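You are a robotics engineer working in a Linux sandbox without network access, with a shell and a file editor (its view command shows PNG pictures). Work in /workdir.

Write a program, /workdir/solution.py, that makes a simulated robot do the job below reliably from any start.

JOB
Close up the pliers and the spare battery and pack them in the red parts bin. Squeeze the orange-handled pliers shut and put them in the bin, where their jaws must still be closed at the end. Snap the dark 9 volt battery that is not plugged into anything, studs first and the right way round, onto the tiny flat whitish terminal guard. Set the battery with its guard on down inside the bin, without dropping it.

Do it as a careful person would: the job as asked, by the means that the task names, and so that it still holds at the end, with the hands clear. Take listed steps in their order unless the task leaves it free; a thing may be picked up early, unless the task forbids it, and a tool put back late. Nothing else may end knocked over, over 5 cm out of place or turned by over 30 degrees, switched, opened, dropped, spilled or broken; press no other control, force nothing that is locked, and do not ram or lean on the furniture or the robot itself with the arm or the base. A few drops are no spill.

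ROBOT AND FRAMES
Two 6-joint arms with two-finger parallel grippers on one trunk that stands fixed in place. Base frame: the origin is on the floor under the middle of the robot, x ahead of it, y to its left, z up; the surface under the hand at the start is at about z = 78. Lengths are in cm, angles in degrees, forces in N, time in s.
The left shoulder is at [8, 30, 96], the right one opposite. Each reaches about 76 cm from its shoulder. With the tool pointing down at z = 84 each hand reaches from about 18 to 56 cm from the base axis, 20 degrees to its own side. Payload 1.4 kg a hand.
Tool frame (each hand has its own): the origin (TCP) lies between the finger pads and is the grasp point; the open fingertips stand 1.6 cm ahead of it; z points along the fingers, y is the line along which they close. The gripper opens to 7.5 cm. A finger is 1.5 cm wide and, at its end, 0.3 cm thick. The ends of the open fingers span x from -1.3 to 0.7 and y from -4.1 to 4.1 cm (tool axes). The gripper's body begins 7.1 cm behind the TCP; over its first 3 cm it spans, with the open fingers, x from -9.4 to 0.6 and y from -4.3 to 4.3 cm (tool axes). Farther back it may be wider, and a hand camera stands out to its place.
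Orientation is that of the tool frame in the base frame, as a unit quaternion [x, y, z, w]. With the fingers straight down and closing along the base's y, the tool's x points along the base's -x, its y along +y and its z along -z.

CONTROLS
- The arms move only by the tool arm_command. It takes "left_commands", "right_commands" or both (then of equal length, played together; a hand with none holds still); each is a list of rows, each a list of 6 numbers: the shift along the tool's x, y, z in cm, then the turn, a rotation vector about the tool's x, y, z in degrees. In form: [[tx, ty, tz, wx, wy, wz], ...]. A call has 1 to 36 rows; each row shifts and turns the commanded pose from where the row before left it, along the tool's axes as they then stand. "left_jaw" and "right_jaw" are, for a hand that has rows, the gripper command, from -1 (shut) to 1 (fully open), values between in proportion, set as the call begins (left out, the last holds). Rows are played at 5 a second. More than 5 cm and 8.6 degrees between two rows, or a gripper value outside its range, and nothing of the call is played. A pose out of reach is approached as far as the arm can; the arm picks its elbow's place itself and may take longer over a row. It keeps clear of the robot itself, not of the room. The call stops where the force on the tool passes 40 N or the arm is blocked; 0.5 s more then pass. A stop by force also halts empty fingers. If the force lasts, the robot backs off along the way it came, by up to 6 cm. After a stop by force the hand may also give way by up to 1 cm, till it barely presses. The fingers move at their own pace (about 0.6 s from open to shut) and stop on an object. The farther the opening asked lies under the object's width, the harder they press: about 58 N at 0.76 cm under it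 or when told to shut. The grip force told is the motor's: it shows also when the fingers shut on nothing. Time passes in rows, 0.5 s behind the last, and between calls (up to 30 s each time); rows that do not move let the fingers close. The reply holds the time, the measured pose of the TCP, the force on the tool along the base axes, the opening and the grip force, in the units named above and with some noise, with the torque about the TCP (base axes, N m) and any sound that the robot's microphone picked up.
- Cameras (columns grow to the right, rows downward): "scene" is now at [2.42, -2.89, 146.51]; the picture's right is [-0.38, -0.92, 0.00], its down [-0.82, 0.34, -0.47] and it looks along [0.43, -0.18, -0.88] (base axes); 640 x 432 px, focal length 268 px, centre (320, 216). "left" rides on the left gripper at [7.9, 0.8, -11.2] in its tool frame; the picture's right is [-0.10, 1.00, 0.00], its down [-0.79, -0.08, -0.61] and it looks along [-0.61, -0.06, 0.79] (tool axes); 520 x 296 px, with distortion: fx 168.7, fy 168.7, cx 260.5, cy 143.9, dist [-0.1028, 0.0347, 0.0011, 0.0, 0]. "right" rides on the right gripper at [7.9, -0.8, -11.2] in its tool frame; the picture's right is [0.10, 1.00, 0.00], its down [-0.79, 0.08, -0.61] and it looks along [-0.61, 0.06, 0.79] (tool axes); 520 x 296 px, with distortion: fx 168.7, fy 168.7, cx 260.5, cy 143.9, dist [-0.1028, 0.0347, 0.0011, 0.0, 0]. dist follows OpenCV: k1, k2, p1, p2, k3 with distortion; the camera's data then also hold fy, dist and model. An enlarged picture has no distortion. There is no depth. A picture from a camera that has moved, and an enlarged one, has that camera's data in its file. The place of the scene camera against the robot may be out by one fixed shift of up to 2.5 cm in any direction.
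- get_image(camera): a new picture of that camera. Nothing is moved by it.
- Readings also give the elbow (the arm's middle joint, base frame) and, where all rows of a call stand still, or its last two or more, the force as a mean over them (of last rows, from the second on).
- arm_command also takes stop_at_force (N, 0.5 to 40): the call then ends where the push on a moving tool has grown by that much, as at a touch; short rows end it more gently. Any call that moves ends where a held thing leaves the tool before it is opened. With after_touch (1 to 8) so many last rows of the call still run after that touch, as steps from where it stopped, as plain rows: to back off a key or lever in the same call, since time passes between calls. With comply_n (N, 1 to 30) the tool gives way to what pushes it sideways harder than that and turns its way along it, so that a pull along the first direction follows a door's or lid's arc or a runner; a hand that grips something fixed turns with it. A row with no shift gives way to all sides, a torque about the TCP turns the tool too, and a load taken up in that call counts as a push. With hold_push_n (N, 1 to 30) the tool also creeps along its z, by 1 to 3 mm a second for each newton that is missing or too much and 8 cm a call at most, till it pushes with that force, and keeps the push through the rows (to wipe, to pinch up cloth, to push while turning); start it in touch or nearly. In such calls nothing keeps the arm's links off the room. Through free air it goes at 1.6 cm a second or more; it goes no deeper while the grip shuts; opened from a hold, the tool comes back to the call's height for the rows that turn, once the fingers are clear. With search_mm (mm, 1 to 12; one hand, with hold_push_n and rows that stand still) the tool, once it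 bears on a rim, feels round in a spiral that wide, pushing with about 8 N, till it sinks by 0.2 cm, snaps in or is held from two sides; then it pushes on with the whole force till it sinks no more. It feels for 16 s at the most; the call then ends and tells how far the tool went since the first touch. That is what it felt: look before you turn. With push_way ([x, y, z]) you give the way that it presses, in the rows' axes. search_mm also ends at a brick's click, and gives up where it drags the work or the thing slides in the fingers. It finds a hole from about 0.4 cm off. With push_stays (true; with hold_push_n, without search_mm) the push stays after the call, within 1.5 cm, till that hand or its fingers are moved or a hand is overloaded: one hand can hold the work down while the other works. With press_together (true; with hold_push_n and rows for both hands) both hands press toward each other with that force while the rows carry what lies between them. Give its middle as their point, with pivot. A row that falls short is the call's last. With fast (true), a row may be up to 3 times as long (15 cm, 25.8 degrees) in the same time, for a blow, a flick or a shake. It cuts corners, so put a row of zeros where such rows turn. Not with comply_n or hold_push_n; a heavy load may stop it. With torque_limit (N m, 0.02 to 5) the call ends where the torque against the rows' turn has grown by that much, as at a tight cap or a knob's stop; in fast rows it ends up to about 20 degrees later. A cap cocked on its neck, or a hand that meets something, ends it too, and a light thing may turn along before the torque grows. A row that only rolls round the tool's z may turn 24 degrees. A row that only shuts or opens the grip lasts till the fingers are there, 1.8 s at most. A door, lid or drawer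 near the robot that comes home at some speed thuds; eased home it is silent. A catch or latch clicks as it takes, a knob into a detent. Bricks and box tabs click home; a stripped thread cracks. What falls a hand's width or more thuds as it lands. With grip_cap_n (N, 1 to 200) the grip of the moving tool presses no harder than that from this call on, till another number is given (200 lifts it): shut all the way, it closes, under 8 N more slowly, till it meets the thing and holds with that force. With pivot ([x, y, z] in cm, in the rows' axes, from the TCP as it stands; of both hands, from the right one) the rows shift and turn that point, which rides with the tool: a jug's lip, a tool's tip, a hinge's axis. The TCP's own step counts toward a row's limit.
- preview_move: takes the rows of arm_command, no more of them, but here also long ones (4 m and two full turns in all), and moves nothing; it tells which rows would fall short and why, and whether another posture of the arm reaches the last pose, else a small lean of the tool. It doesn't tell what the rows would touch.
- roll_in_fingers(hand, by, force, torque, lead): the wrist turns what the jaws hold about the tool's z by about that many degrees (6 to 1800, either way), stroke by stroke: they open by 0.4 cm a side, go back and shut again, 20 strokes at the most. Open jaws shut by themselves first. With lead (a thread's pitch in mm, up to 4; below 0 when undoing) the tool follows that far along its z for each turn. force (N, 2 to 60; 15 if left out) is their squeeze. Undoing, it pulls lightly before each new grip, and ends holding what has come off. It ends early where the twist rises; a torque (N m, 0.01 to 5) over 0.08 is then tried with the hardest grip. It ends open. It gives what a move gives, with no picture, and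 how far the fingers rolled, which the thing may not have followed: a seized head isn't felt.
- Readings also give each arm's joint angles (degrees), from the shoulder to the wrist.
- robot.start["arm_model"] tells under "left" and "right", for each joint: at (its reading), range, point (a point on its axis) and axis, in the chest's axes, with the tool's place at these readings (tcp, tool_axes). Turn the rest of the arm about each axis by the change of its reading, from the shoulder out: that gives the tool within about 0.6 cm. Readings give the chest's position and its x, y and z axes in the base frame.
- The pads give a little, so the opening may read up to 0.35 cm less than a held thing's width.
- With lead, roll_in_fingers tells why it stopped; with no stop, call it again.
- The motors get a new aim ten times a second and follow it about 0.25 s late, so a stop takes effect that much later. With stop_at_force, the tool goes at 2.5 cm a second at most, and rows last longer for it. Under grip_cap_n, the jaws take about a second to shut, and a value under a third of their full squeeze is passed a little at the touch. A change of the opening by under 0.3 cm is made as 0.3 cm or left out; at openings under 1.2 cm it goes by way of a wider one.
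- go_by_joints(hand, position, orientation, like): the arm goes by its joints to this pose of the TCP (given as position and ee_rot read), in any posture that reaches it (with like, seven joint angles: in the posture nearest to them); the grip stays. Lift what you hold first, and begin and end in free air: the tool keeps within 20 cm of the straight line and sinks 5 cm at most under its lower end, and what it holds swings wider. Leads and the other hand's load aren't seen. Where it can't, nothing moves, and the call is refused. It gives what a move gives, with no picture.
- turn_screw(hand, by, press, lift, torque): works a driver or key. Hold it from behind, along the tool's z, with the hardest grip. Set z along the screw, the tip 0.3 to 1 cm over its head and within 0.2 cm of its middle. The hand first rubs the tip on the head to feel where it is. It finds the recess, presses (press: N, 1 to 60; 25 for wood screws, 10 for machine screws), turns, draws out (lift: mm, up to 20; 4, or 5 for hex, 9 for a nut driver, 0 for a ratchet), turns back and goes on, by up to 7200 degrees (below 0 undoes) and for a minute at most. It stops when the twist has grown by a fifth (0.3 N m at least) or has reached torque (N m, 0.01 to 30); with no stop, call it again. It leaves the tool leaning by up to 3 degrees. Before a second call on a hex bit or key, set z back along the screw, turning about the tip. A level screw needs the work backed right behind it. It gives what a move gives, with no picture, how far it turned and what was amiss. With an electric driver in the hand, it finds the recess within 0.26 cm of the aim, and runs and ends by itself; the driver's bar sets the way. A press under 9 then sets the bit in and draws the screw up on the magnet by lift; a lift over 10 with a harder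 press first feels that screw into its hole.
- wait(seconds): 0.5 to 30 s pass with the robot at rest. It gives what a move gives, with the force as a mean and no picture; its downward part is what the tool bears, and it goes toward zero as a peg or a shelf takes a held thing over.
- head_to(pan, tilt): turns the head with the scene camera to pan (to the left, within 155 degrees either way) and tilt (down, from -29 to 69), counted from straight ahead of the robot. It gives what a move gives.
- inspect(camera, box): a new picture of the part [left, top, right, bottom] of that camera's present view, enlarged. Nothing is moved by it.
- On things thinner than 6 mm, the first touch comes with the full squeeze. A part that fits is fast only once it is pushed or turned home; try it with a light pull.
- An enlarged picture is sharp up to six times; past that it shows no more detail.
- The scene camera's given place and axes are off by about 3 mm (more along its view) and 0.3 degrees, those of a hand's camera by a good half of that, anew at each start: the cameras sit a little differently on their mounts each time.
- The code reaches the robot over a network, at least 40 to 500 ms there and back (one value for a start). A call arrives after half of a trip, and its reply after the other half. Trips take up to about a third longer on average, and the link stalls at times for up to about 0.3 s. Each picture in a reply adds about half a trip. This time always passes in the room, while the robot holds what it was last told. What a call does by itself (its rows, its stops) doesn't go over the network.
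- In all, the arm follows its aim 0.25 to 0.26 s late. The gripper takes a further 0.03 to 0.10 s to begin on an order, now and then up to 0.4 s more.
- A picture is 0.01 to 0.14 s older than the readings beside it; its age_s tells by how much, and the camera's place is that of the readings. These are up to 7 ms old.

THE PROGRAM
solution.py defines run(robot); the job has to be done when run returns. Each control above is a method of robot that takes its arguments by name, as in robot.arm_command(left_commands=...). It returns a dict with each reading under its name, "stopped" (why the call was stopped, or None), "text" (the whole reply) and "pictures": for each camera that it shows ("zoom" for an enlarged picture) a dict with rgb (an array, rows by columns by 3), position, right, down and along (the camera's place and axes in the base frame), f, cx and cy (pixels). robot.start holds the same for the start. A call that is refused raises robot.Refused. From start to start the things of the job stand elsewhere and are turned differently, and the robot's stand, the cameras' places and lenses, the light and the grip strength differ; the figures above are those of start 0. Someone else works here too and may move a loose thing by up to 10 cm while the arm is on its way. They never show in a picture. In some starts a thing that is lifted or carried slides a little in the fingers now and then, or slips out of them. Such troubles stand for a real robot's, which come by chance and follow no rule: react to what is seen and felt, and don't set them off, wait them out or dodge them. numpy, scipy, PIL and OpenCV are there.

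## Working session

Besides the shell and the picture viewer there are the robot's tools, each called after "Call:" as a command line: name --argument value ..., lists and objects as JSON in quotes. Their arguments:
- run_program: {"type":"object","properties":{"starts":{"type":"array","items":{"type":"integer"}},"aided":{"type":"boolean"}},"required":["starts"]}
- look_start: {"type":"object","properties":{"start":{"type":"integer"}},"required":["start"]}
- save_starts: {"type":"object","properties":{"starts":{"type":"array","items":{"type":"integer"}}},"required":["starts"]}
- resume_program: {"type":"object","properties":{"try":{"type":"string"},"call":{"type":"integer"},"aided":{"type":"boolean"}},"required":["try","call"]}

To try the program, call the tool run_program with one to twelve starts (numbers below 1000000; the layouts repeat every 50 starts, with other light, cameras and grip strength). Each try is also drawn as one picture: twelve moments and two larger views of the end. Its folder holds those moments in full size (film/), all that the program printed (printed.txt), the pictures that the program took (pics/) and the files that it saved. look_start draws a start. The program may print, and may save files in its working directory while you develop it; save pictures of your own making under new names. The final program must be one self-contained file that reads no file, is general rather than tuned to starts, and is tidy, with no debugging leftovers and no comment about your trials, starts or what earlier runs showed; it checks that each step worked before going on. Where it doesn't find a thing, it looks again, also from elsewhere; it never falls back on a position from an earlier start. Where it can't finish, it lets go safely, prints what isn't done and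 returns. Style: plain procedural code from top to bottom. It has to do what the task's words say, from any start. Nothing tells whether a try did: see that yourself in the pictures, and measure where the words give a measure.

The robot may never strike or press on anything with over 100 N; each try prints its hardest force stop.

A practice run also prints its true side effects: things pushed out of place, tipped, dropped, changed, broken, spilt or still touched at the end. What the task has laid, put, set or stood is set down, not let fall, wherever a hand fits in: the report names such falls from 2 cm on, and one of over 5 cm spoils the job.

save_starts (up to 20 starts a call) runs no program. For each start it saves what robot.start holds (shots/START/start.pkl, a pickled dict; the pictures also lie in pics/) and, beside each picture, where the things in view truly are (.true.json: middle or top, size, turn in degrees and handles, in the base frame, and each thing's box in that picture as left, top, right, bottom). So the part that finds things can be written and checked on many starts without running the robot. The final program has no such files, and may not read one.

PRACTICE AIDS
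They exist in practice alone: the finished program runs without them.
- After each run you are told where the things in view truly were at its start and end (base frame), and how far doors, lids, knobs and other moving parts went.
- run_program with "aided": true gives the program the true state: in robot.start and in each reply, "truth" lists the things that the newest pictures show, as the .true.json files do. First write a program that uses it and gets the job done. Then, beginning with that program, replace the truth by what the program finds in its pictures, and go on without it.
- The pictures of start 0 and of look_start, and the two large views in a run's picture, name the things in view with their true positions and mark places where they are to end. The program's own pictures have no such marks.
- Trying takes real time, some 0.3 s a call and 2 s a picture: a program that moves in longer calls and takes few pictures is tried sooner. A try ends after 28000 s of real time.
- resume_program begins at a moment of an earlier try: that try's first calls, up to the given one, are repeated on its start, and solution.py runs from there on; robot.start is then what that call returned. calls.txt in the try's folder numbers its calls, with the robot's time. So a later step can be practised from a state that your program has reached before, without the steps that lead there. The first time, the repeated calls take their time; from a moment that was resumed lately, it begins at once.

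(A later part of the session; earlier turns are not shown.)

```bash
cd /workdir && cat src/c_sight.py src/d_motion.py
```

```text
# ---------------------------------------------------------------- pictures

GRID = block(np.arange(12, 84, 0.25), np.arange(-60, 60, 0.25), (TABLE,)).reshape(288, 480, 3)
WITHIN_REACH = (GRID[..., 0] < 76) & (abs(GRID[..., 1]) < 52)
ON_TABLE = np.eye(3)
HALF_TURN = frame(axes=turn("z", 180))


def as_view(picture, correction):
    pose = frame(picture["position"], Rotation.from_matrix(np.c_[picture["right"], picture["down"], picture["along"]]).as_matrix())
    return {"rgb": picture["rgb"], "pose": correction @ pose, "f": picture["f"], "centre": np.array([picture["cx"], picture["cy"]])}


def project(view, points):
    local = (points - view["pose"][:3, 3]) @ view["pose"][:3, :3]
    return view["centre"] + view["f"] * local[..., :2] / np.maximum(local[..., 2:], 0.1)


def whole_view(camera):
    return cameras[camera] if camera == "scene" else dict(cameras[camera], pose=tool(camera) @ cameras[camera]["pose"])


def picture(camera, points, margin=0.0):
    """An enlarged picture of the part of the view in which the points lie, with so many cm around them."""
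    whole = whole_view(camera)
    size = np.array(whole["rgb"].shape[1::-1])
    pixels = np.clip(project(whole, points), 0, size)
    extent = np.ptp(pixels, axis=0) + 2 * margin * whole["f"] / norm(points - whole["pose"][:3, 3], axis=1).min()
    half = size / 2 * np.clip((extent / size).max(), 1 / 6, 1)
    middle = np.clip((pixels.min(0) + pixels.max(0)) / 2, half, size - half)
    box = [int(round(value)) for value in np.r_[middle - half, middle + half]]
    correction = frame((0, 0, state["head error"])) if camera == "scene" else tool(camera) @ inv(reading(camera))
    return dict(as_view(link["robot"].inspect(camera=camera, box=box)["pictures"]["zoom"], correction), camera=camera)


def picture_of(camera, name, margin):
    return picture(camera, apply(things[name], shape_of(name)["points"]), margin)


def pierced(eye, points, pose, planes, margin=0.0, beyond=False):
    """Whether the lines of sight to the points pass through a convex piece, before the points or also beyond them."""
    normals = planes[:, :3] @ pose[:3, :3].T
    outside = normals @ (eye - pose[:3, 3]) + planes[:, 3] - margin
    rates = (points - eye) @ normals.T + 1e-9
    crossings = -outside / rates
    enter, leave = np.where(rates < 0, crossings, 0).max(1), np.where(rates > 0, crossings, 9).min(1)
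    return np.maximum(enter, 0) < (leave if beyond else np.minimum(leave, 1 - 0.6 / norm(points - eye, axis=1)))


def in_sight(hand, pose, points, margin):
    """Whether the camera of a hand at that pose shows the points, well clear of its fingers and by a margin of the bin."""
    view = dict(cameras[hand], pose=pose @ cameras[hand]["pose"])
    shown = (abs(project(view, points) / view["centre"] - 1) < 0.75).all(1)
    for place, body, clear in ((pose, hand_shape(hand, gap_of(hand)), 0.8), (things["bin"], bin_shape(), margin)):
        for part in body["pieces"][:5]:
            shown &= ~pierced(view["pose"][:3, 3], points, place, part["planes"], clear)
    return shown


def outline(view, name, pose, body=None):
    """The points of a thing's outline that the view shows, the ways out of the outline there and their colour cues."""
    body = body or shape_of(name)
    eye = view["pose"][:3, 3]
    points, ways, first, second = (body["edges"] @ pose[:3, :3].T).transpose(1, 0, 2)
    points = points + pose[:3, 3]
    rays = points - eye
    out = np.cross(rays, ways)
    pixels = project(view, points)
    keep = ((rays * first).sum(1) * (rays * second).sum(1) < 0) & (norm(out, axis=1) > 0.3 * norm(rays, axis=1))
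    keep &= (pixels > 4).all(1) & (pixels < np.array(view["rgb"].shape[1::-1]) - 5).all(1)
    out = out[keep] * (np.sign((out * (first + second)).sum(1)) / (norm(out, axis=1) + 1e-9))[keep, None]
    points, cues = points[keep], body["cues"][keep].astype(int)
    hidden = np.any([pierced(eye, points + 0.05 * out, pose, part["planes"], beyond=True) for part in body["pieces"]], 0) & (cues < LABEL)
    for other in set(things) - {name}:
        for part in shape_of(other)["pieces"]:
            hidden |= pierced(eye, points, things[other], part["planes"], 0.1, beyond=other != "bin" and name != "battery")
            if other == "bin" and name == "pliers":
                cues[(cues == GRIP) & pierced(eye, points, things[other], part["planes"], beyond=True)] = GRIP_ON_RED
    if view["camera"] != "scene":
        for part in hand_shape(view["camera"], gap_of(view["camera"]))["pieces"][:5]:
            hidden |= pierced(eye, points, tool(view["camera"]), part["planes"], 0.2, beyond=True)
    return points[~hidden], out[~hidden], cues[~hidden]


def across(view, out):
    """The outline's normals in the picture."""
    normals = out @ view["pose"][:3, :2]
    return normals / norm(normals, axis=1)[:, None]


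def contrast(view, blur, pixels, normals, cues):
    """How much each point's cue falls from inside to outside, at each of its places in the picture."""
    result = np.full(pixels.shape[:2], -1, "f4")
    for cue in np.unique(cues):
        some = cues == cue
        for mix in CUES[cue]:
            if (mix, blur) not in view:
                smooth = cv2.GaussianBlur(view["rgb"] @ np.float32(mix), (0, 0), blur)
                view[mix, blur] = np.dstack([cv2.Sobel(smooth, -1, way, 1 - way, ksize=1) for way in (1, 0)]) * (-1.25 * blur / 255)
            slopes = cv2.remap(view[mix, blur], pixels[some].astype("f4"), None, cv2.INTER_LINEAR)
            result[some] = np.maximum(result[some], (slopes * normals[some, None]).sum(2))
    return result


def pixels_per_cm(view, name, pose):
    return view["f"] / norm(middle_of(name, pose) - view["pose"][:3, 3])


def search(view, name, poses, reach, axes=ON_TABLE):
    """Slides the thing from each of the poses along the first two axes. Gives how well its outline fits at best, and where."""
    scale = pixels_per_cm(view, name, poses[0])
    step = max(2 / scale, reach / 14)
    shifts = block(*[np.arange(-(reach // step), reach // step + 1) * step] * 2, (0,)) @ axes.T
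    best = -1, poses[0]
    for pose in poses:
        points, out, cues = outline(view, name, pose)
        if len(points) > 20:
            points, out, cues = (values[::len(points) // 70 + 1] for values in (points, out, cues))
            falls = contrast(view, min(round(step * scale), 8), project(view, points[:, None] + shifts), across(view, out), cues)
            scores = np.clip(falls, -0.03, 0.12).mean(0)
            if scores.max() > best[0]:
                best = scores.max(), moved(pose, shifts[scores.argmax()])
    return best


def fit(view, name, pose, spread, prior=None, axes=ON_TABLE, about=None):
    """Pulls the outline onto the picture's edges. Gives the share of it that then lies on an edge, and the pose.

    spread tells how far the pose may be from the prior along the axes and round them (about a point), in cm and degrees.
    """
    prior, stiffness = pose if prior is None else prior, np.array(spread, float) ** -2
    about = middle_of(name, prior) if about is None else about
    extent = min(shape_of(name)["size"] * pixels_per_cm(view, name, pose), 500)
    leeway = max(1.5, extent / 125)
    for span in np.geomspace(max(extent / 16, 6), 2 * leeway, 8):
        points, out, cues = outline(view, name, pose)
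        if len(points) < 25:
            return 0.0, pose
        normals, trials = across(view, out), np.linspace(-span, span, 41)
        falls = contrast(view, 1.2 if span < 10 else 2, project(view, points)[:, None] + normals[:, None] * trials[:, None], normals, cues)
        best = (falls * (1 - 0.4 * (trials / span) ** 2)).argmax(1)
        peaks = falls[np.arange(len(points)), best]
        lobes = np.maximum(falls - 0.6 * peaks[:, None], 0) * (abs(trials - trials[best, None]) < 3)
        offsets = lobes @ trials / (lobes.sum(1) + 1e-9)
        middle = apply(pose @ inv(prior), about)
        gains = view["f"] / ((points - view["pose"][:3, 3]) @ view["pose"][:3, 2]) / norm(out @ view["pose"][:3, :2], axis=1)
        effects = gains[:, None] * np.c_[out @ axes, np.radians(np.cross(points - middle, out) @ axes)]
        away = np.r_[(middle - about) @ axes, difference(prior, pose)[1] @ axes]
        change, noise = np.zeros(6), span / 4
        for _ in range(6):
            weights = np.clip(peaks / 0.1, 0, 1) ** 2 / (1 + ((offsets - effects @ change) / noise) ** 2) ** 2 / noise ** 2 / 4
            change = np.linalg.solve(effects.T * weights @ effects + np.diag(stiffness), effects.T * weights @ offsets - stiffness * away)
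        pose = moved(turned(pose, rotation(axes @ change[3:]), middle), axes @ change[:3])
    return np.mean((abs(offsets - effects @ change) < leeway) & (peaks > 0.03)), pose


def spun(name, pose, angles, axis=(0, 0, 1)):
    return [turned(pose, rotation(np.multiply(axis, angle)), middle_of(name, pose)) for angle in angles]


# ---------------------------------------------------------------- finding the things

def from_above(view, height):
    """Maps over the table's grid, at that height, of where the view shows each colour."""
    rgb = cv2.remap(view["rgb"], project(view, GRID + (0, 0, height)).astype("f4"), None, cv2.INTER_LINEAR) + 6.0
    red, green, blue = rgb.transpose(2, 0, 1)
    wood = np.median(rgb[(red > 1.15 * green) & (red < 1.9 * green) & (green > 1.35 * blue)], axis=0)
    shown = rgb.sum(2) > 18
    red, green, blue = np.log(rgb / wood).transpose(2, 0, 1)
    warm, cool = red - green, blue - green
    return {"wood": (abs(warm) < 0.25) & (cool < 0.4) & (red > -0.8), "bin": warm > 0.3,
            "pliers": (warm > 0.3) & (cool < 0.4) & (red > 0), "battery": (red < -0.75) & (warm < 0.25) & shown,
            "guard": (blue > 0.55) & (cool > 0.4) & (warm < 0)}


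def blurred(mask, cm):
    return cv2.GaussianBlur(mask.astype("f4"), (0, 0), cm * 4)


def likely_places(view, name):
    """Places where the view shows a patch of the thing's colour and size that is no other known thing, the likeliest first."""
    height, size = {"bin": (6, 6), "pliers": (1, 4), "battery": (2.3, 1), "guard": (0.3, 0.8)}[name]
    colours = from_above(view, height)
    score = blurred(colours[name], size)
    if name in ("battery", "guard"):
        score -= 1.5 * blurred(~colours["wood"] & ~colours["bin"], 3)
    peaks = (score == cv2.dilate(score, np.ones((8 * int(size + 1) + 1,) * 2))) & (score > 0.03) & WITHIN_REACH
    places = GRID[peaks][np.argsort(GRID[peaks][:, 0] / 200 - score[peaks])]
    known = [(things[other], shape_of(other)) for other in set(things) - {"bin"}]
    for pose, body in (known + [(tool(hand), hand_shape(hand, gap_of(hand))) for hand in SIDE]) * (name != "bin"):
        for part in body["pieces"][:5 if body["size"] > 25 else None]:
            places = places[~pierced(view["pose"][:3, 3], places + (0, 0, height), pose, part["planes"], 0.5, beyond=True)]
    return places[:3]


def refind(view, name, pose, reach):
    """Fits a thing near a pose. Gives the share of its outline that fits, and the pose."""
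    pose = search(view, name, spun(name, pose, (-10, -5, 0, 5, 10)), reach)[1]
    tilt = 1.5 if name == "battery" else 0.2
    share, pose = fit(view, name, pose, (3, 3, 1.5 if name == "bin" else 0.6, tilt, tilt, 10))
    if name != "pliers":
        return share, pose
    trials = []
    for state["opening"] in range(max(state["opening"] - 6, 0), min(state["opening"] + 6, PLIERS_OPEN) + 1, 3):
        trials.append((*fit(view, "pliers", pose, (1, 1, 0.3, 0.2, 0.2, 4)), state["opening"]))
    share, pose, state["opening"] = max(trials, key=lambda trial: trial[0] - trial[2] / 200)
    return share, pose


def backing(view, name, share, pose):
    """The share of an outline that fits, counted less where little of the outline shows."""
    return share * min(len(outline(view, name, pose)[0]) / {"bin": 100, "pliers": 130, "battery": 70, "guard": 70}[name], 1)


def guesses(view, name, last):
    """Close pictures, each with a rough pose for the thing: where it was last, then at the likely places for it."""
    if last is not None and backing(view, name, 1, last) > 0.6:
        yield picture(view["camera"], apply(last, shape_of(name)["points"]), 2.5), last
    reach = {"bin": 5, "pliers": 5, "battery": 2, "guard": 1}[name]
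    forms = [(state["opening"], state["face"], side) for side in ((0, 0), (90, 0), (0, 90), (180, 0))[:4 if name == "battery" else 1]]
    if name == "pliers":
        forms = [(opening, face, (0, 0)) for opening in (PLIERS_OPEN, PLIERS_OPEN // 2, 0) for face in (1, -1)]
    for place in likely_places(view, name):
        close = picture(view["camera"], place + block((0,), (0,), (0, 9 if name == "bin" else 2)), shape_of(name)["size"] / 2 + reach)
        trials = []
        for state["opening"], state["face"], side in forms:
            pose = levelled(name, frame(place, turn("xy", side)) @ frame(-shape_of(name)["middle"]))
            angles = range(-180, 0 if reach < 5 and 90 not in side else 180, 10 if reach < 5 else 6)
            pose = search(close, name, spun(name, pose, angles), reach)[1]
            share, pose = fit(close, name, pose, (3, 3, 1.5 if name == "bin" else 0.3, 0.5, 0.5, 8))
            trials.append((backing(close, name, share, pose), pose, state["opening"], state["face"]))
        _, pose, state["opening"], state["face"] = max(trials, key=lambda trial: trial[0])
        yield close, levelled(name, pose)


def find(view, name, last):
    """Keeps the pose of a thing if its outline fits at one of the guesses."""
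    form = state["opening"], state["face"]
    for close, pose in guesses(view, name, last):
        share, pose = refind(close, name, pose, 1.5)
        if backing(close, name, share, pose) > {"bin": 0.6, "pliers": 0.68, "battery": 0.6, "guard": 0.75}[name]:
            if name == "bin" and view["camera"] == "scene":
                state["head error"] += TABLE - pose[2, 3]
            things[name] = levelled(name, pose)
            if name == "guard":
                find_ring(close)
            return
    state["opening"], state["face"] = form


def face_on(view, pose, height, half=(1.3, 0.7)):
    """The brightness over a thing's face at that height of its frame, 20 cells to the cm, with its x along the rows."""
    cells = block(np.linspace(-half[0], half[0], round(40 * half[0]) + 1), np.linspace(-half[1], half[1], round(40 * half[1]) + 1), (height,))
    pixels = project(view, apply(pose, cells)).astype("f4").reshape(round(40 * half[0]) + 1, -1, 2)
    return cv2.remap(view["rgb"].mean(2, dtype="f4"), pixels, None, cv2.INTER_LINEAR)


def find_ring(view):
    """Turns the guard's frame so that its ring, which casts more shade than its small stud, lies toward +x."""
    face = face_on(view, things["guard"], GUARD_TOP + 0.1)
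    shade = np.maximum(np.median(face) - face, 0) ** 2
    if shade[:len(face) // 2].sum() > shade[len(face) // 2:].sum():
        things["guard"] = things["guard"] @ HALF_TURN


def read_studs(view):
    """How much the carried battery's end looks as believed, with its small stud toward +x, and how much the other way round."""
    face = np.sqrt(face_on(view, things["battery"], 0.05, (4.5, 4.5)))
    scores = {1: 0, -1: 0}
    for scale, way in itertools.product((19, 21, 23), scores):
        x, y = np.mgrid[-24:25, -14:15] / scale
        ring, stud = np.hypot(x + 0.635 * way, y), np.hypot(x - 0.635 * way, y)
        likeness = cv2.matchTemplate(face, blurred((abs(ring - 0.36) < 0.06) | (stud < 0.28), 0.25), cv2.TM_CCOEFF_NORMED)
        hole, top = (cv2.matchTemplate(face, (radii < 0.18).astype("f4"), cv2.TM_CCORR) for radii in (ring, stud))
        scores[way] = max(scores[way], (likeness * (top > 1.5 * hole)).max())
    return scores.values()


def map_free_table(view):
    """Keeps, for each place on the grid, how far it is from the table's edge and from all that is not part of the job."""
    wood = cv2.morphologyEx(from_above(view, 0)["wood"].astype("u1"), cv2.MORPH_OPEN, np.ones((9, 9)))
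    top = cv2.fillConvexPoly(np.zeros_like(wood), cv2.convexHull(cv2.findNonZero(wood)), 1)
    free = cv2.morphologyEx(wood, cv2.MORPH_CLOSE, np.ones((3, 3))).ravel() > 0
    for name in set(things) - {"bin"}:
        for part in shape_of(name)["pieces"]:
            free[~free] = pierced(view["pose"][:3, 3], GRID.reshape(-1, 3)[~free], things[name], part["planes"], 1.5, beyond=True)
    state["free"] = cv2.distanceTransform(free.reshape(top.shape) * top, cv2.DIST_L2, 5) / 4


# ---------------------------------------------------------------- moving

STIFFNESS = np.array([80, 80, 80, 12, 10, 10])      # of the joints, N m per radian
SHOULDER = np.array([0, 1, 0, 0, 0, 0])
FIRM = 33           # N, the hardest push


def note(reply):
    link.update(reply)
    if held:
        things[held["name"]] = tool(held["hand"]) @ held["pose"]
    if "snap" in str(reply.get("heard")) and held.get("name") == "battery":
        state["guarded"] = True


def apart(pose, other):
    """How far apart poses are, in cm, with 2.5 degrees counted as a cm."""
    shift, angle = difference(pose, other)
    return np.maximum(norm(shift, axis=-1), norm(angle, axis=-1) / 2.5)


def setting_out(hand):
    """Where the hand is, leaving out that part of its lag which only large turns of the joints would make good."""
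    def lag(poses):
        return np.concatenate(difference(as_seen(hand, wanted[hand]), poses), -1) * (1, 1, 1, 0.25, 0.25, 0.25)

    q = joints(hand, as_seen(hand, wanted[hand]))[0]
    effects = lag(tool_poses(hand, q + np.eye(6))) - lag(tool_poses(hand, q))
    return as_read(hand, tool_poses(hand, q + np.linalg.solve(effects @ effects.T + 0.007 * np.eye(6), effects @ lag(tool(hand))))[0])


def strain(hand):
    return aim[hand][:3, 3] - reading(hand)[:3, 3]


def command(hand, poses):
    """Moves the hand's aim by the steps from where the hand is through the poses."""
    way = [setting_out(hand), *as_read(hand, tool_poses(hand, joints(hand, poses)[0]))]
    wanted[hand] = way[-1]
    play(hand, way)


def play(hand, poses):
    """Moves the hand's aim by the steps between the poses."""
    way = [poses[0]]
    for pose in poses[1:]:
        count = int(apart(way[-1], pose) / 3) + 1
        way += list(between(way[-1], pose, np.arange(1, count + 1) / count))
    steps = inv(way[:-1]) @ way[1:]
    note(link["robot"].arm_command(**{hand + "_commands": np.c_[steps[:, :3, 3], rotation_vector(steps[:, :3, :3])].tolist()}))
    aim[hand] = aim[hand] @ inv(way[0]) @ way[-1]
    stopped = link["stopped"] or "out of reach" in link["text"] and f"the {hand} arm is at the end of its reach"
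    if stopped:
        aim[hand] = wanted[hand] = reading(hand)
    if held.get("hand") == hand and gap_of(hand) < held["gap"] - 1:
        name = held["name"]
        held.clear()
        things[name] = levelled(name, things[name])
        raise Trouble(f"the {name} slipped out of the fingers")
    if stopped:
        raise Trouble(stopped)


def set_gap(hand, gap, force=200):
    note(link["robot"].arm_command(**{hand + "_commands": [[0.0] * 6], hand + "_jaw": 2 * gap / FULL_GAP - 1}, grip_cap_n=force))
    note(link["robot"].wait(seconds=0.5))


def follow(hand, path, carefully, watch=False):
    """Goes along a path, watching the bin if told so; carefully, in short steps and no further if the hand is held up."""
    length = np.r_[0, np.cumsum(apart(path[:-1], path[1:]))]
    step, rows = (0.6, 2) if carefully else (2, 7)
    marks = path[np.searchsorted(length, np.linspace(0, length[-1], int(length[-1] / step) + 2)[1:] - 1e-6)]
    before = strain(hand)
    for count, first in enumerate(range(0, len(marks), rows)):
        command(hand, marks[first:first + rows])
        if carefully and norm(strain(hand) - before) > 4.5:
            command(hand, moved(tool(hand), before - strain(hand)))
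            raise Trouble(f"the {hand} hand was held up")
        if watch and (count % 3 == 2 or not carefully):
            sight_bin(hand, 1.0 if carefully else 2.5)


def settle(hand, goal, tolerance=0.15):
    for _ in range(4):
        if apart(tool(hand), goal) > tolerance:
            command(hand, goal)


def rise(hand, height=HOVER):
    follow(hand, raised(tool(hand), np.linspace(0, height, 50)), carefully=True)


def lower(hand, goal, beyond=0.0):
    """Goes straight down to the goal, or so far beyond it, unless the hand meets something. Gives the least height over the goal.

    High above the goal a lag is more likely the joints' friction than a touch, so more of it is borne there.
    """
    free, limit = strain(hand)[2], 2.0
    while (height := tool(hand)[2, 3] - goal[2, 3]) > 0.07 - beyond:
        step = min(0.6 if height > 1.5 else 0.3, height + beyond)
        command(hand, raised(goal, height - step))
        if height - (tool(hand)[2, 3] - goal[2, 3]) > max(0.5 * step, 0.08):
            free, limit = min(free, strain(hand)[2]), 0.8
        elif free - strain(hand)[2] > np.clip(1.5 * height, limit, 3.5):
            height = tool(hand)[2, 3] - goal[2, 3]
            command(hand, raised(goal, height + 0.7 * (free - strain(hand)[2])))
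            break
    return height


def hop(hand, goal):
    """Lifts the hand and brings it down at a goal nearby; from the end of one hop the next is exact to some tenths of a mm.

    The shoulder lifts alone till its play is taken up, or the wrist would drag what lies under the hand. All joints
    then come in from one side at an even pace, so that their friction and play leave them alike each time.
    """
    up = joints(hand, raised(tool(hand), np.array([0, 0.6, 1.2])))[0]
    q, above = joints(hand, raised(goal, np.array([0, 2.2])))[0]
    bend = np.copysign(max(2 - abs(above[2] - q[2]), 0), above[2] - q[2])
    descent = np.outer((1, 1, 0.75, 0.5, 0.25, 0), above - q + (-0.8, 0, bend, -bend, 1.6, 1.6))
    wanted[hand] = as_read(hand, goal)
    play(hand, as_read(hand, tool_poses(hand, np.vstack([up[0] + (up - up[0]) * SHOULDER, q + descent]))))


def nodded(hand, depths):
    """The tool's poses as the shoulder alone takes it down by these depths."""
    q = joints(hand, tool(hand))[0]
    heights = tool_poses(hand, q + np.outer((0, 1), SHOULDER))[:, 2, 3]
    return tool_poses(hand, q + np.outer(depths, SHOULDER) / (heights[0] - heights[1]))


def press(hand, point):
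    """Pushes straight down on a point that the hand bears on, harder and harder till the guard snaps on, and eases off."""
    q = joints(hand, tool(hand))[0]
    start = tool_poses(hand, q)[0]
    rises = apply(tool_poses(hand, q + np.eye(6)) @ inv(start), point)[:, 2] - point[2]
    aims = tool_poses(hand, q - np.outer(np.arange(60), np.degrees(np.degrees(rises) / 100 / STIFFNESS)))
    push = 0
    while not state["guarded"] and (more := min(int((FIRM - norm(link[hand + "_contact_force"])) * 0.6), 6, len(aims) - 1 - push)) > 0:
        play(hand, aims[push:push + more + 1])
        push += more
    if push:
        play(hand, aims[np.linspace(push, 0, 12).round().astype(int)])


def travel(hand, goal):
    """Takes the hand to the goal. Before a tight last stretch it looks anew; it gives up there if its load has slid."""
    for last_stretch in (False, True):
        path, least = route(hand, goal)
        room = room_to_pass(hand, path[::10])
        if least < min(room[0], 0) - 0.5:
            raise Trouble(f"the {hand} hand has no free way")
        roomy = np.flatnonzero(room > 2) * 10
        start, end = (len(path), len(path)) if last_stretch or not len(roomy) else (roomy[0], roomy[-1] + 1)
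        if start > 0:
            follow(hand, path[:start + 1], carefully=True, watch=start == len(path))
        if end > start + 1:
            follow(hand, path[start:end], carefully=False, watch=end < len(path))
        if end == len(path):
            break
        if held.get("hand") == hand and check_grip() > 0.6:
            return False
    settle(hand, goal, 0.4)
    return True


def park(*hands):
    for hand in hands:
        if apart(tool(hand), parked(hand)) > 4:
            travel(hand, parked(hand))


def withdraw():
    """Takes both hands up from whatever they are near, and parks them."""
    for hand in sorted(SIDE, key=lambda hand: -apart(tool(hand), parked(hand))):
        if tool(hand)[2, 3] < TABLE + 7:
            rise(hand)
        park(hand)
```

```bash
cd /workdir && cat src/e_look.py src/f_job.py
```

```text
# ---------------------------------------------------------------- looking

def correct(hand, change):
    """Sets the hand's readings right, so that what it saw at some pose comes to lie at change @ pose."""
    shift, angle = difference(reading(hand), change @ tool(hand))
    error[hand] = shift, rotation(angle)
    note({})


def sight_bin(hand, reach=2.5):
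    """Sets the hand's readings right by the bin, if its camera shows enough of that. reach tells how far off they may be.

    Where the bin does not show as expected, the head looks whether it still stands in its place.
    """
    known = things["bin"]
    if len(outline(whole_view(hand), "bin", known)[0]) < 30 + 20 * min(reach, 3):
        return False
    view = picture_of(hand, "bin", reach)
    pose = search(view, "bin", spun("bin", known, np.arange(-2, 3) * reach * 0.6), reach)[1] if reach > 1 else known
    for _ in range(2):
        share, pose = fit(view, "bin", pose, reach * np.array((0.3, 0.3, 0.2, 0.6, 0.6, 0.6)), known, about=tool(hand)[:3, 3])
    if share > 0.6:
        correct(hand, known @ inv(pose))
    elif share < 0.45:
        seen = search(picture_of("scene", "bin", 10), "bin", spun("bin", known, range(-40, 41, 5)), 10)[1]
        if apart(seen, known) > 2.2:
            raise Trouble("the bin has been moved")
    return share > 0.6


def look(hand, name, reach=2.5, moved_itself=True):
    """Finds a thing that lies before the hand's camera anew, and sets the hand's height and tilt right by it.

    Where the thing is not taken to have moved, the rest of the difference is put down to the hand as well.
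    """
    opening = state["opening"]
    share, pose = refind(picture_of(hand, name, reach), name, things[name], reach)
    if share < 0.55:
        state["opening"] = opening
        raise Trouble(f"the {name} cannot be seen in the expected place")
    if moved_itself:
        things[name] = levelled(name, pose)
    correct(hand, things[name] @ inv(pose))


def check_grip():
    """Finds how the carried thing lies in the fingers, if the camera shows that. Gives how far it has slid."""
    name, hand, before = held["name"], held["hand"], held["pose"]
    view, axes, middle = picture_of(hand, name, 1.0), tool(hand)[:3, [0, 2, 1]], tool(hand)[:3, 3]
    share, pose = fit(view, name, things[name], (0.3, 0.3, 0.2, 1, 1, 1), axes=axes, about=middle)
    if share < 0.7 and name != "guard":
        poses = [turned(things[name], rotation(axes[:, 2] * angle), middle) for angle in range(-12, 13, 3)]
        again = fit(view, name, search(view, name, poses, 1.0, axes)[1], (0.5, 0.5, 0.2, 2, 2, 4), axes=axes, about=middle)
        if again[0] > share + 0.15:
            share, pose = again
    held.update(pose=inv(tool(hand)) @ pose if share > 0.5 else before, gap=gap_of(hand))
    note({})
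    return norm(apply(held["pose"], shape_of(name)["points"]) - apply(before, shape_of(name)["points"]), axis=1).max()


def misfit(height):
    """The shift and the turn that would bring the carried battery square over the guard, from so far above its studs."""
    hand = held["hand"]
    view = picture_of(hand, "battery", 1.2)
    battery = fit(view, "battery", things["battery"], (0.15, 0.15, 0.1, 0.7, 0.7, 0.7), axes=tool(hand)[:3, [0, 2, 1]])[1]
    held["pose"], things["battery"] = inv(tool(hand)) @ battery, battery
    table = lowest(battery, block((-0.7, 0.7), (-0.2, 0.2), (0,))) - height - STUDS_MEET
    guard = search(view, "guard", spun("guard", resting("guard", things["guard"], table), (-10, -5, 0, 5, 10)), 0.8)[1]
    share, guard = fit(view, "guard", guard, (1, 1, 0.01, 0.1, 0.1, 10))
    if share < 0.5:
        raise Trouble("the guard cannot be seen under the battery")
    things["guard"] = levelled("guard", guard)
    shift, angle = difference(battery, guard)
    return shift * (1, 1, 0), angle * (0, 0, 1)


def check_guard():
    """Looks whether the guard hangs under the lifted battery or still lies on the table; a snap that was heard counts too."""
    view = picture(held["hand"], np.array([things[name][:3, 3] for name in ("battery", "guard")]), 2.5)
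    heard, state["guarded"] = state["guarded"], False
    lying = fit(view, "guard", search(view, "guard", [things["guard"]], 1.0)[1], (0.5, 0.5, 0.3, 0.2, 0.2, 5))[0]
    hanging = fit(view, "guard", things["battery"] @ frame((0, 0, -GUARD_TOP)), (0.15, 0.15, 0.1, 1, 1, 2))[0]
    state["guarded"] = bool(hanging + 0.6 * heard > lying + 0.5)


def look_out(places, chances):
    """Takes a free hand to where its camera shows the likeliest of the places from nearby. Gives the hand and what it shows."""
    offers = []
    for hand in sorted(set(SIDE) - {held.get("hand")}):
        poses = frame(dice.uniform((26, -42, 91), (64, 42, 104), (1500, 3)), pointing(*dice.uniform((-80, -10), (80, 50), (1500, 2)).T[..., None]))
        poses = poses[joints(hand, poses)[1] > 8]
        for pose in poses[room_to_pass(hand, poses) > AMPLE + 1]:
            offers.append((hand, pose, in_sight(hand, pose, places, 0.3) * np.clip(2 - norm(places - pose[:3, 3], axis=1) / 25, 0, 1)))
    hand, pose, shown = max(offers, key=lambda offer: offer[2] @ chances)
    travel(hand, pose)
    sight_bin(hand)
    return hand, shown


def seek(camera, names, before):
    """Looks with a camera for those of the things that are still missing. Gives the ones that remain so."""
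    if missing := [name for name in names if name not in things]:
        view = picture(camera, GRID.reshape(-1, 3))
        for name in missing:
            find(view, name, before.get(name))
    return [name for name in names if name not in things]


def places_for(names, before):
    """Points at which missing things may be, and their chances: on the things as they last lay, and on the table around."""
    bodies = [apply(before[name], shape_of(name)["points"]) for name in names if name in before]
    table = GRID[::10, ::10][WITHIN_REACH[::10, ::10]] + (0, 0, 1.5)
    away = np.min([norm(table - points.mean(0), axis=1) for points in bodies or [things["bin"][None, :3, 3]]], axis=0)
    return np.vstack([table, *bodies]), np.concatenate([1 / (1 + (away / 7) ** 4), *[np.full(len(body), 600 / len(body)) for body in bodies]])


def survey(names):
    """Finds the bin and these things from the head, and whatever it misses from the hands, in one place after another.

    What was last known to lie in the bin, and shows nowhere, is taken to lie there still.
    """
    withdraw()
    before = dict(things)
    packed = [name for name in things if is_packed(name)]
    for name in ("bin", *names):
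        things.pop(name, None)
    if all(seek(camera, ["bin"], before) for camera in ("scene", *SIDE)):
        things.update(before)
        raise Trouble("the bin cannot be found")
    for name in packed:
        (before if name in names else things)[name] = things["bin"] @ inv(before["bin"]) @ before[name]
    missing = seek("scene", names, before)
    for hand in SIDE:
        sight_bin(hand, 6.0)
    places, chances = places_for(missing, before)
    for _ in range(6):
        if missing:
            hand, shown = look_out(places, chances)
            chances *= 1 - 0.97 * shown
            missing = seek(hand, names, before)
            park(hand)
    things.update({name: before[name] for name in missing if name in packed})
    map_free_table(picture("scene", GRID.reshape(-1, 3)))
    for name in set(missing) - set(packed):
        raise Trouble(f"the {name} cannot be found")
    if "battery" in names:
        state["studs seen"] = False


# ---------------------------------------------------------------- handling

THINGS = ("pliers", "battery", "guard")
ROUNDS = 20         # steps that are begun at most, counting those that are begun again
SHUT = 3            # degrees of opening up to which the pliers count as shut


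def close_round(name, hand, grip, width):
    """Brings the open fingers down round a thing and shuts them."""
    park(other_hand(hand))
    set_gap(hand, min(width + PLAY_TO_GRIP, FULL_GAP))
    travel(hand, raised(on_floor(things[name] @ grip), HOVER))
    look(hand, name, moved_itself=sight_bin(hand))
    if rooms(name, things[name][None], [(hand, grip, width, 0)])[0, 0] < -0.3:
        raise Trouble(f"the {name} lies where the {hand} hand has no room")
    settle(hand, raised(on_floor(things[name] @ grip), HOVER - 1))
    look(hand, name, 0.7)
    beyond = 0.8 if name == "guard" else 0
    if lower(hand, on_floor(things[name] @ grip), beyond) > 0.5 + beyond:
        rise(hand)
        raise Trouble(f"the fingers did not get down beside the {name}")
    set_gap(hand, 0, 20 if name == "guard" else 200)


def open_and_rise(hand, play):
    held.clear()
    set_gap(hand, min(gap_of(hand) + play, FULL_GAP))
    rise(hand)


def pick_up(name, hand, grip, width):
    close_round(name, hand, grip, width)
    if not 1.2 < gap_of(hand) < width + 0.5:
        open_and_rise(hand, 2 * PLAY_TO_GRIP)
        raise Trouble(f"the fingers did not shut on the {name}")
    pose = inv(tool(hand)) @ things[name]
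    pose = squared(pose, (0, 1, 0), apply(pose, grip[:3, 3]))
    held.update(name=name, hand=hand, gap=gap_of(hand), pose=moved(pose, apply(pose, grip[:3, 3]) * (0, -1, 0)))
    rise(hand)
    check_grip()


def set_down(goal):
    """Lowers the carried thing till it bears on what is under it and lets go. On the table it looks whether that has stayed."""
    name, hand = held["name"], held["hand"]
    settle(hand, raised(goal, HOVER) @ inv(held["pose"]))
    if abs(lower(hand, goal @ inv(held["pose"]), beyond=1.2)) > 1.15:
        rise(hand)
        raise Trouble(f"the {name} did not come down where it should")
    things[name] = levelled(name, things[name])
    open_and_rise(hand, PLAY_TO_LEAVE + 0.2 if in_bin(name, goal) else PLAY_TO_GRIP)
    if not is_packed(name):
        look(hand, name, 1.5)


def bring_over(name, goals, onto=None):
    """Carries a thing till it hangs over one of the goals, gripping it anew on the way where need be. Gives that goal."""
    for _ in range(12):
        hand, grip, width, goal, final = choose(name, goals(name), onto)
        if not held:
            pick_up(name, hand, grip, width)
        elif onto and not state["studs seen"]:
            look_at_studs()
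        elif travel(hand, raised(goal, HOVER) @ grip) and check_grip() < 0.8:
            if final:
                return goal
            set_down(goal)
    raise Trouble(f"the {name} could not be brought into place")


def look_at_studs():
    """Turns the battery's studs toward the other hand's camera, and its frame so that the small stud lies toward +x."""
    hand, camera = held["hand"], other_hand(held["hand"])
    set_gap(camera, 1.5)
    places = GRID[::8, ::8][state["free"][::8, ::8] > 5]
    poses = frame(dice.choice(places, 20000) + np.outer(dice.uniform(5, 20, 20000), (0, 0, 1)), Rotation.random(20000, dice).as_matrix())
    rays = poses[:, :3, 3] - whole_view(camera)["pose"][:3, 3]
    facing = (rays * poses[:, :3, 2]).sum(1) / norm(rays, axis=1)
    q, slack = joints(hand, poses @ inv(held["pose"]))
    cost = norm(rays, axis=1) / 20 - 4 * facing + poses[:, 2, 3] / 10 + abs(q - joints(hand, tool(hand))[0]).max(1) / 60
    good = np.flatnonzero((facing > 0.75) & (slack > 8) & (norm(rays, axis=1) > 25) & in_sight(camera, tool(camera), poses[:, :3, 3], 3))
    good = good[room_to_pass(hand, poses[good] @ inv(held["pose"])) > AMPLE]
    if not len(good):
        raise Trouble("the battery's studs cannot be turned toward a camera")
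    travel(hand, poses[good[cost[good].argmin()]] @ inv(held["pose"]))
    check_grip()
    believed, other_way = read_studs(picture(camera, things["battery"][None, :3, 3], 4.5))
    set_gap(camera, FULL_GAP)
    state["studs seen"] = abs(believed - other_way) > 0.15
    if state["studs seen"] and other_way > believed:
        held["pose"] = held["pose"] @ HALF_TURN
        note({})


# ---------------------------------------------------------------- the job

def squeeze_pliers():
    grips = grips_of("jaws")
    worth = enough(rooms("pliers", things["pliers"][None], grips)[:, 0]) - [grip[3] for grip in grips]
    hand, grip, width, _ = grips[worth.argmax()]
    if worth.max() < enough(-0.4):
        raise Trouble("no hand has room to squeeze the pliers")
    close_round("pliers", hand, grip, width)
    state["opening"] = 0
    open_and_rise(hand, PLAY_TO_GRIP)
    look(hand, "pliers", 1.5)
    if state["opening"] > SHUT:
        raise Trouble("the pliers did not shut")


def pack_pliers():
    if held and held["name"] != "pliers":
        let_go()
    if state["opening"] > SHUT and not held:
        squeeze_pliers()
    if not is_packed("pliers"):
        set_down(bring_over("pliers", goals_in_bin))


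def line_up(level, offset):
    """Hops till the shoulder's arc would land the battery's studs on the guard's, off by so much. Gives the height left."""
    hand = held["hand"]
    goal = raised(tool(hand), 1.4)
    for count in range(12):
        hop(hand, goal)
        height = tool(hand)[2, 3] - level
        shift, angle = misfit(height)
        start, end = apply(nodded(hand, (0, 1)), held["pose"][:3, 3])
        miss = (shift + offset - (end - start) * height) * (1, 1, 0)
        if height < 0.7 and norm(miss) < 0.07 and norm(angle) < 2.5:
            break
        goal = turned(tool(hand), rotation(angle), things["battery"][:3, 3])
        goal = moved(goal, (miss + (end - start) * (height - 0.5)) * (1 if count < 2 else 0.6))
    return height


def seat_battery(offset, drift):
    """Sets the battery's studs on the guard's, off by so much, presses and lifts it again.

    Once touched, the guard goes along with the battery. So a first touch only tells its height, and the battery is
    lined up just above that. What a landing still misses by is added to the drift that the next one allows for.
    """
    hand = held["hand"]
    seated = frame((0, 0, STUDS_MEET)) @ inv(held["pose"])
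    settle(hand, raised(things["guard"] @ seated, 2))
    look(hand, "guard", 0.7)
    lower(hand, things["guard"] @ seated, beyond=1.0)
    level = tool(hand)[2, 3]
    for tolerance in (0.1, 0.13, 0.16, 0.2):
        if state["guarded"]:
            break
        height = line_up(level, offset + drift)
        play(hand, as_read(hand, nodded(hand, np.linspace(0, height + 0.1, 4))))
        miss = misfit(0)[0] + offset
        log('MISS', miss[:2], 'offset', offset[:2], 'drift', drift[:2])
        drift += 0.5 * miss
        if norm(miss) < tolerance:
            break
    press(hand, things["battery"][:3, 3])
    hop(hand, raised(tool(hand), 1.5))
    rise(hand, HOVER - 1.5)


def make_room_for_snapping():
    """Moves the guard to a better place, where the battery could hardly be set onto it as it lies."""
    if held.get("name") == "battery" and ease_of_snapping(things["guard"][None])[0] < enough(1):
        set_down(bring_over("battery", goals_on_table))
    if held.get("name") == "guard" or not held and ease_of_snapping(things["guard"][None])[0] < ease_of_snapping(goals_on_table("guard")[0]).max() - 0.15:
        set_down(bring_over("guard", goals_for_guard))


def snap_battery():
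    make_room_for_snapping()
    bring_over("battery", goals_on_guard, "guard")
    sight_bin(held["hand"])
    drift = np.zeros(3)
    for offset in ((0, 0), (0, 0), (0.1, 0), (-0.05, 0.09), (-0.05, -0.09)):
        look(held["hand"], "guard")
        seat_battery(np.r_[offset, 0], drift)
        check_grip()
        check_guard()
        if state["guarded"]:
            return
    set_down(bring_over("battery", goals_on_table))
    raise Trouble("the battery does not snap onto the guard")


def pack_battery():
    set_down(bring_over("battery", goals_in_bin))


def steps_left():
    """The steps that are not done, as far as is known, each with the words that tell so."""
    steps = [(is_packed("pliers") and state["opening"] <= SHUT, pack_pliers, "the pliers are not packed shut"),
             (state["guarded"], snap_battery, "the guard is not on the battery"),
             (state["guarded"] and is_packed("battery"), pack_battery, "the battery is not packed")]
    return [(step, words) for done, step, words in steps if not done]


def let_go():
    """Puts down what is still carried: on free table, or failing that on what lies under it."""
    try:
        set_down(bring_over(held["name"], goals_on_table))
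    except Trouble:
        if held:
            lower(held["hand"], resting(held["name"], things[held["name"]]) @ inv(held["pose"]), beyond=1.2)
            open_and_rise(held["hand"], PLAY_TO_GRIP)


def begin(robot):
    link["robot"] = robot
    note(robot.start)
    state.update({"opening": PLIERS_OPEN, "face": 1, "guarded": False, "studs seen": False, "head error": 0.0, "troubles": 0})
    for hand in SIDE:
        error[hand], aim[hand], wanted[hand] = (np.zeros(3), np.eye(3)), reading(hand), reading(hand)
        cameras[hand] = dict(as_view(robot.start["pictures"][hand], inv(reading(hand))), camera=hand)
    note(robot.head_to(pan=0, tilt=57))
    cameras["scene"] = dict(as_view(robot.get_image(camera="scene")["pictures"]["scene"], np.eye(4)), camera="scene")


def run(robot):
    """Looks round after each step, and goes on with the first one that is not seen to be done."""
    begin(robot)
    for _ in range(ROUNDS):
        try:
            if state["guarded"]:
                things.pop("guard", None)
            names = [name for name in THINGS[:2 if state["guarded"] else 3] if name != held.get("name")]
            survey([name for name in names if not (held and is_packed(name))])
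            if not steps_left():
                break
            if held.get("troubles", 0) > 1:
                let_go()
            steps_left()[0][0]()
            state["troubles"] = 0
        except (Trouble, robot.Refused) as trouble:
            print(f"Trouble: {trouble}.")
            state["troubles"] += 1
            if held:
                held["troubles"] = held.get("troubles", 0) + 1
    try:
        if held:
            let_go()
        withdraw()
    except (Trouble, robot.Refused) as trouble:
        print(f"Trouble: {trouble}.")
    print("Not done: " + "; ".join(words for _, words in steps_left()) + "." if steps_left() else "Done.")
```

```bash
cd /workdir && cat dev.py build.sh lg.sh sm.sh pick.py t41.py t40.py ed.py
```

```text
# ================================================================ development hooks
import pickle as _pickle, time as _time, copy as _copy, builtins as _b, traceback as _tb
np.set_printoptions(precision=2, suppress=True, linewidth=190)
_LOG = open('log.txt', 'w'); _T = {}; _N = [0]; _C = {}
_NAMES = {'bin': 'red parts bin', 'battery': 'spare 9 volt battery', 'guard': 'battery terminal guard', 'pliers': 'orange combination pliers'}
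def log(*a): _b.print(f"[{link.get('clock', 0):.0f}]", *a, file=_LOG, flush=True)
def print(*a): log('PRINT', *a); _b.print(*a)
def _yaw(X): return float(np.degrees(np.arctan2(X[1, 0], X[0, 0])))
def _d(X): return f"{X[:3, 3]} y{_yaw(X):.1f} t{np.degrees(np.arccos(np.clip(X[2, 2], -1, 1))):.1f}"
def _tr(n):
    t = _T.get(_NAMES[n], {}); s = f"{t.get('centre')} y{t.get('yaw')} t{t.get('tilt')}"
    if n == 'pliers' and 'pliers handle' in _T: s += f" pivot {_T['pliers handle'].get('pivot')} open {_T['pliers handle'].get('now')}"
    return s
class _Robot:
    def __init__(s, r): s.r = r; s.start = r.start; s.Refused = r.Refused; s.see(r.start)
    def see(s, reply):
        for t in reply.get('truth', []): _T[t['name']] = t
        return reply
    def __getattr__(s, k):
        def call(**kw):
            t = _time.time(); r = s.see(getattr(s.r, k)(**kw)); _N[0] += 1
            _C.setdefault(k, []).append(_time.time() - t)
            odd = [l for l in r.get('text', '').split('\n') if not l.startswith(('left_', 'right_', 'clock', 'chest', 'head pan', 'truth')) and 'joints allow' not in l and 'stops so far' not in l and k != 'inspect']
            if odd: log('  text', _N[0], ' | '.join(odd)[:300])
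            if r.get('stopped') or r.get('heard'): log('  !!', k, _N[0], r.get('stopped'), r.get('heard'))
            return r
        return call
_views = []
def _snapshot(view, tag):
    _views.append({'tag': tag, 'view': {k: v for k, v in view.items() if isinstance(k, str)}, 'things': _copy.deepcopy(things), 'state': {k: v for k, v in state.items() if k != 'free'},
                   'held': _copy.deepcopy(held), 'error': _copy.deepcopy(error), 'T': _copy.deepcopy({k: v for k, v in _T.items() if k in _NAMES.values() or k == 'pliers handle'}),
                   'link': {k: v for k, v in link.items() if k not in ('robot', 'pictures', 'truth', 'arm_model')}, 'call': _N[0]})
_picture = picture
def picture(camera, points, margin=0.0):
    v = _picture(camera, points, margin); _snapshot(v, camera); v['n'] = len(_views) - 1
    return v
_fit = fit
def fit(view, name, pose, spread, prior=None, axes=ON_TABLE, about=None):
    share, out = _fit(view, name, pose, spread, prior, axes, about)
    if 'n' in view: _views[view['n']].setdefault('fits', []).append((name, share, out, state['opening'], state['guarded']))
    if view['camera'] != 'scene': log(f"   fit #{view.get('n')} {view['camera']} {name} {share:.2f} moved {difference(pose, out)[0]} {difference(pose, out)[1]}")
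    return share, out
def _wrap(name, after=None, before=None):
    f = globals()[name]
    def g(*a, **k):
        if before: log(name, before(*a, **k))
        r = f(*a, **k)
        if after: log(name, '->', after(r, *a, **k))
        return r
    globals()[name] = g
_err = lambda h: f"err {error[h][0]} {rotation_vector(error[h][1])}"
_wrap('look_out', lambda r, *a: f"{r[0]} {tool(r[0])[:3, 3]} shown {r[1].sum():.0f}")
_wrap('find', lambda r, v, n, l: f"{n} {_d(things[n]) if n in things else None} share {max([f[1] for f in _views[-1].get('fits', [])[-3 if n == 'pliers' else -1:]] or [0]):.2f} open {state['opening']} head {state['head error']:.2f} TRUE {_tr(n)}")
_wrap('sight_bin', lambda r, h, *a: f"{h} {r} {_err(h)}")
_wrap('look', lambda r, h, n, *a, **k: f"{h} {n} {_d(things[n])} {_err(h)} TRUE {_tr(n)}")
_wrap('check_grip', lambda r: f"slid {r:.2f} gap {held['gap']} in tool {held['pose'][:3, 3]} now {_d(things[held['name']])} TRUE {_tr(held['name'])}")
_wrap('route', lambda r, h, g: f"{h} to {g[:3, 3]} q {joints(h, g)[0][0].round()} least {r[1]:.2f} top {r[0][:, 2, 3].max():.0f} call {_N[0]}")
_wrap('lower', lambda r, h, g, *a, **k: f"{h} height {r:.2f} off {difference(g, tool(h))[0]} {difference(g, tool(h))[1]} F {link[h + '_contact_force']}")
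_wrap('set_gap', lambda r, h, g, *a, **k: f"{h} {g:.1f}: {gap_of(h)} force {link[h + '_gripper_force']}")
_wrap('choose', lambda r, n, *a, **k: f"{n} {r[0]} width {r[2]} grip z {r[1][:3, 2]} goal {_d(r[3])} final {r[4]}")
_wrap('misfit', lambda r, h: f"h {h:.2f} off {r[0][:2]} yaw {r[1][2]:.1f} F {link[held['hand'] + '_contact_force']} TRUE {_tr('battery')} {_tr('guard')}")
_wrap('press', lambda r, *a: f"{state['guarded']}")
_wrap('check_guard', lambda r: f"{state['guarded']} {[(f[0], round(f[1], 2)) for f in _views[-1]['fits']]}")
_play = play
def play(hand, way):
    try: _play(hand, way)
    finally:
        if _V[0]: log(f"     c {tool(hand)[:3, 3]} r {difference(_V[1], tool(hand))[1]} F {link[hand + '_contact_force']} gap {gap_of(hand)} strain {strain(hand)} ")
_V = [0, None]
def _verbose(name):
    f = globals()[name]
    def g(h, goal, *a, **k):
        _V[:] = 1, goal if goal.ndim == 2 else tool(h); log(name, 'goal', _V[1][:3, 3])
        try: return f(h, goal, *a, **k)
        finally: _V[0] = 0
    globals()[name] = g
_verbose('press'); _verbose('lower')
_run = globals().get('run')
def run(robot):
    t0 = _time.time()
    try: (globals().get('experiment') or _run)(_Robot(robot))
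    except Exception: log(_tb.format_exc()); _b.print(_tb.format_exc())
    finally:
        log('END calls', _N[0], 'real', round(_time.time() - t0), 'cpu', round(_time.process_time()), {k: (len(v), round(float(np.mean(v)), 2)) for k, v in _C.items()})
        for n in _NAMES: log('  truth', n, _tr(n))
        _pickle.dump(_views, open('views.pkl', 'wb'))
def resume(robot, run, call):
    V = [v for v in _pickle.load(open(f'/workdir/runs/{run}/views.pkl', 'rb')) if v['call'] <= call][-1]
    link['robot'] = robot; note(robot.start); note(robot.wait(seconds=0.5))
    things.update(V['things']); state.update(V['state']); held.update(V['held']); error.update(V['error']); note({})
    for hand in SIDE:
        aim[hand] = wanted[hand] = reading(hand)
        cameras[hand] = dict(as_view(robot.get_image(camera=hand)["pictures"][hand], inv(reading(hand))), camera=hand)
    cameras["scene"] = dict(as_view(robot.get_image(camera="scene")["pictures"]["scene"], np.eye(4)), camera="scene")
    map_free_table(picture("scene", GRID.reshape(-1, 3)))
#!/bin/bash
# ./build.sh        -> p.py (the program) and solution.py (program + dev hooks [+ experiment file])
# ./build.sh final  -> solution.py = the program alone
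cd /workdir; cat src/*.py > p.py
if [ "$1" = final ]; then cp p.py solution.py; else cat p.py dev.py $1 > solution.py; fi
#!/bin/bash
# lg.sh run from_time [to_time] [v]
grep -v "text [0-9]* [a-z]* joints allow" runs/$1/log.txt | awk -v a=$2 -v b=${3:-9999} '{t=substr($1,2)+0; if (t>=a && t<=b) print}' | { if [ "$4" = v ]; then cat; else grep -v "fit #\|     c \|lower goal\|sight_bin\|set_gap"; fi; } | sed 's/  */ /g' | cut -c1-${W:-210}
#!/bin/bash
# sm.sh run : one summary per start
for d in runs/$1_start*; do echo "== ${d#runs/}: $(grep -c . $d/log.txt) lines, $(grep 'END calls' $d/log.txt | cut -c1-40)"; grep "PRINT\|Traceback\|Error\|!!\|MISS\|choose" $d/log.txt | sed 's/  */ /g; s/choose -> //; s/grip z.*goal/goal/' | cut -c1-${W:-110}; done
"""python3 pick.py cols width run:idx ... -> v/a.png"""
from views import *
ims=[];C={}
for a in sys.argv[3:]:
    run,i=a.split(':');i=int(i);run=run.replace('_','_start')
    Vs=C.setdefault(run,None) or load(run);C[run]=Vs
    V=Vs[i];v=restore(V);im=v['rgb'].copy();tag=f"{a} {V['tag']}"
    if V.get('fits'):
        n,sh,X,state['opening'],state['guarded']=max(V['fits'],key=lambda f:f[1]);draw(v,n,X,im);tag+=f" {n} {sh:.2f}"
    cv2.putText(im,tag,(4,22),0,0.7,(0,255,255),2);ims.append(im)
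sheet(ims,int(sys.argv[1]),int(sys.argv[2]))
from views import *
ims=[]
for a in sys.argv[1:]:
    run,i=a.split(':');V=load(run.replace('_','_start'))[int(i)];v=restore(V)
    n,sh,X,state['opening'],state['guarded']=max(V['fits'],key=lambda f:f[1])
    things.pop(n,None)
    P,out,cues=outline(v,n,X);N=across(v,out);tr=np.linspace(-8,8,33)
    f=contrast(v,1.2,project(v,P)[:,None]+N[:,None]*tr[:,None],N,cues)
    im=cv2.resize(v['rgb'],None,fx=1.4,fy=1.4)
    for u,row in zip(project(v,P)*1.4,f):
        ok=abs(tr[row.argmax()])<4; strong=row.max()>0.03
        cv2.circle(im,(int(u[0]),int(u[1])),2,(0,255,0) if ok and strong else (0,0,255) if not strong else (255,255,255),-1)
    cv2.putText(im,f"{a} {n} {sh:.2f}",(4,22),0,0.7,(0,255,255),2);ims.append(im)
sheet(ims,2,800)
from off import *
for s in range(int(sys.argv[1]),int(sys.argv[2])):
    st=pickle.load(open(f'shots/{s}/start.pkl','rb'));reset();link.update(st);link['robot']=Crop(st['pictures'])
    cameras['scene']=dict(as_view(st['pictures']['scene'],np.eye(4)),camera='scene')
    W=truth(s);t=time.time();line=f"{s}"
    seek('scene',['bin'],{})
    if 'bin' not in things: print(s,'NO BIN');continue
    seek('scene',['pliers','battery','guard'],{})
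    off=things['bin'][:2,3]-W['bin'][:2,3]
    for n in ('bin','pliers','battery','guard'):
        if n not in things: line+=f" {n} MISSING";continue
        if n not in W: line+=f" {n} (no truth)";continue
        d=things[n][:2,3]-W[n][:2,3]-off;a=(yaw(things[n])-yaw(W[n])+180)%360-180
        if n=='battery':a=(a+90)%180-90
        if norm(d)>0.8 or abs(a)>8: line+=f" {n} {d} {a:.0f}"
    print(line,state['opening'],state['face'],f"{time.time()-t:.0f}s",flush=True)
import re
def sub(f,a,b):
    f='src/'+f+'.py' if '.' not in f else f
    s=open(f).read(); assert s.count(a)==1,(f,a,s.count(a)); open(f,'w').write(s.replace(a,b))
def func(f,name,new):
    f='src/'+f+'.py' if '.' not in f else f
    s=open(f).read(); m=re.search(r'^def '+name+r'\(.*?\n(?=\n\n|\Z)',s,re.S|re.M); assert m,name
    open(f,'w').write(s[:m.start()]+new.strip('\n')+'\n'+s[m.end():])
```

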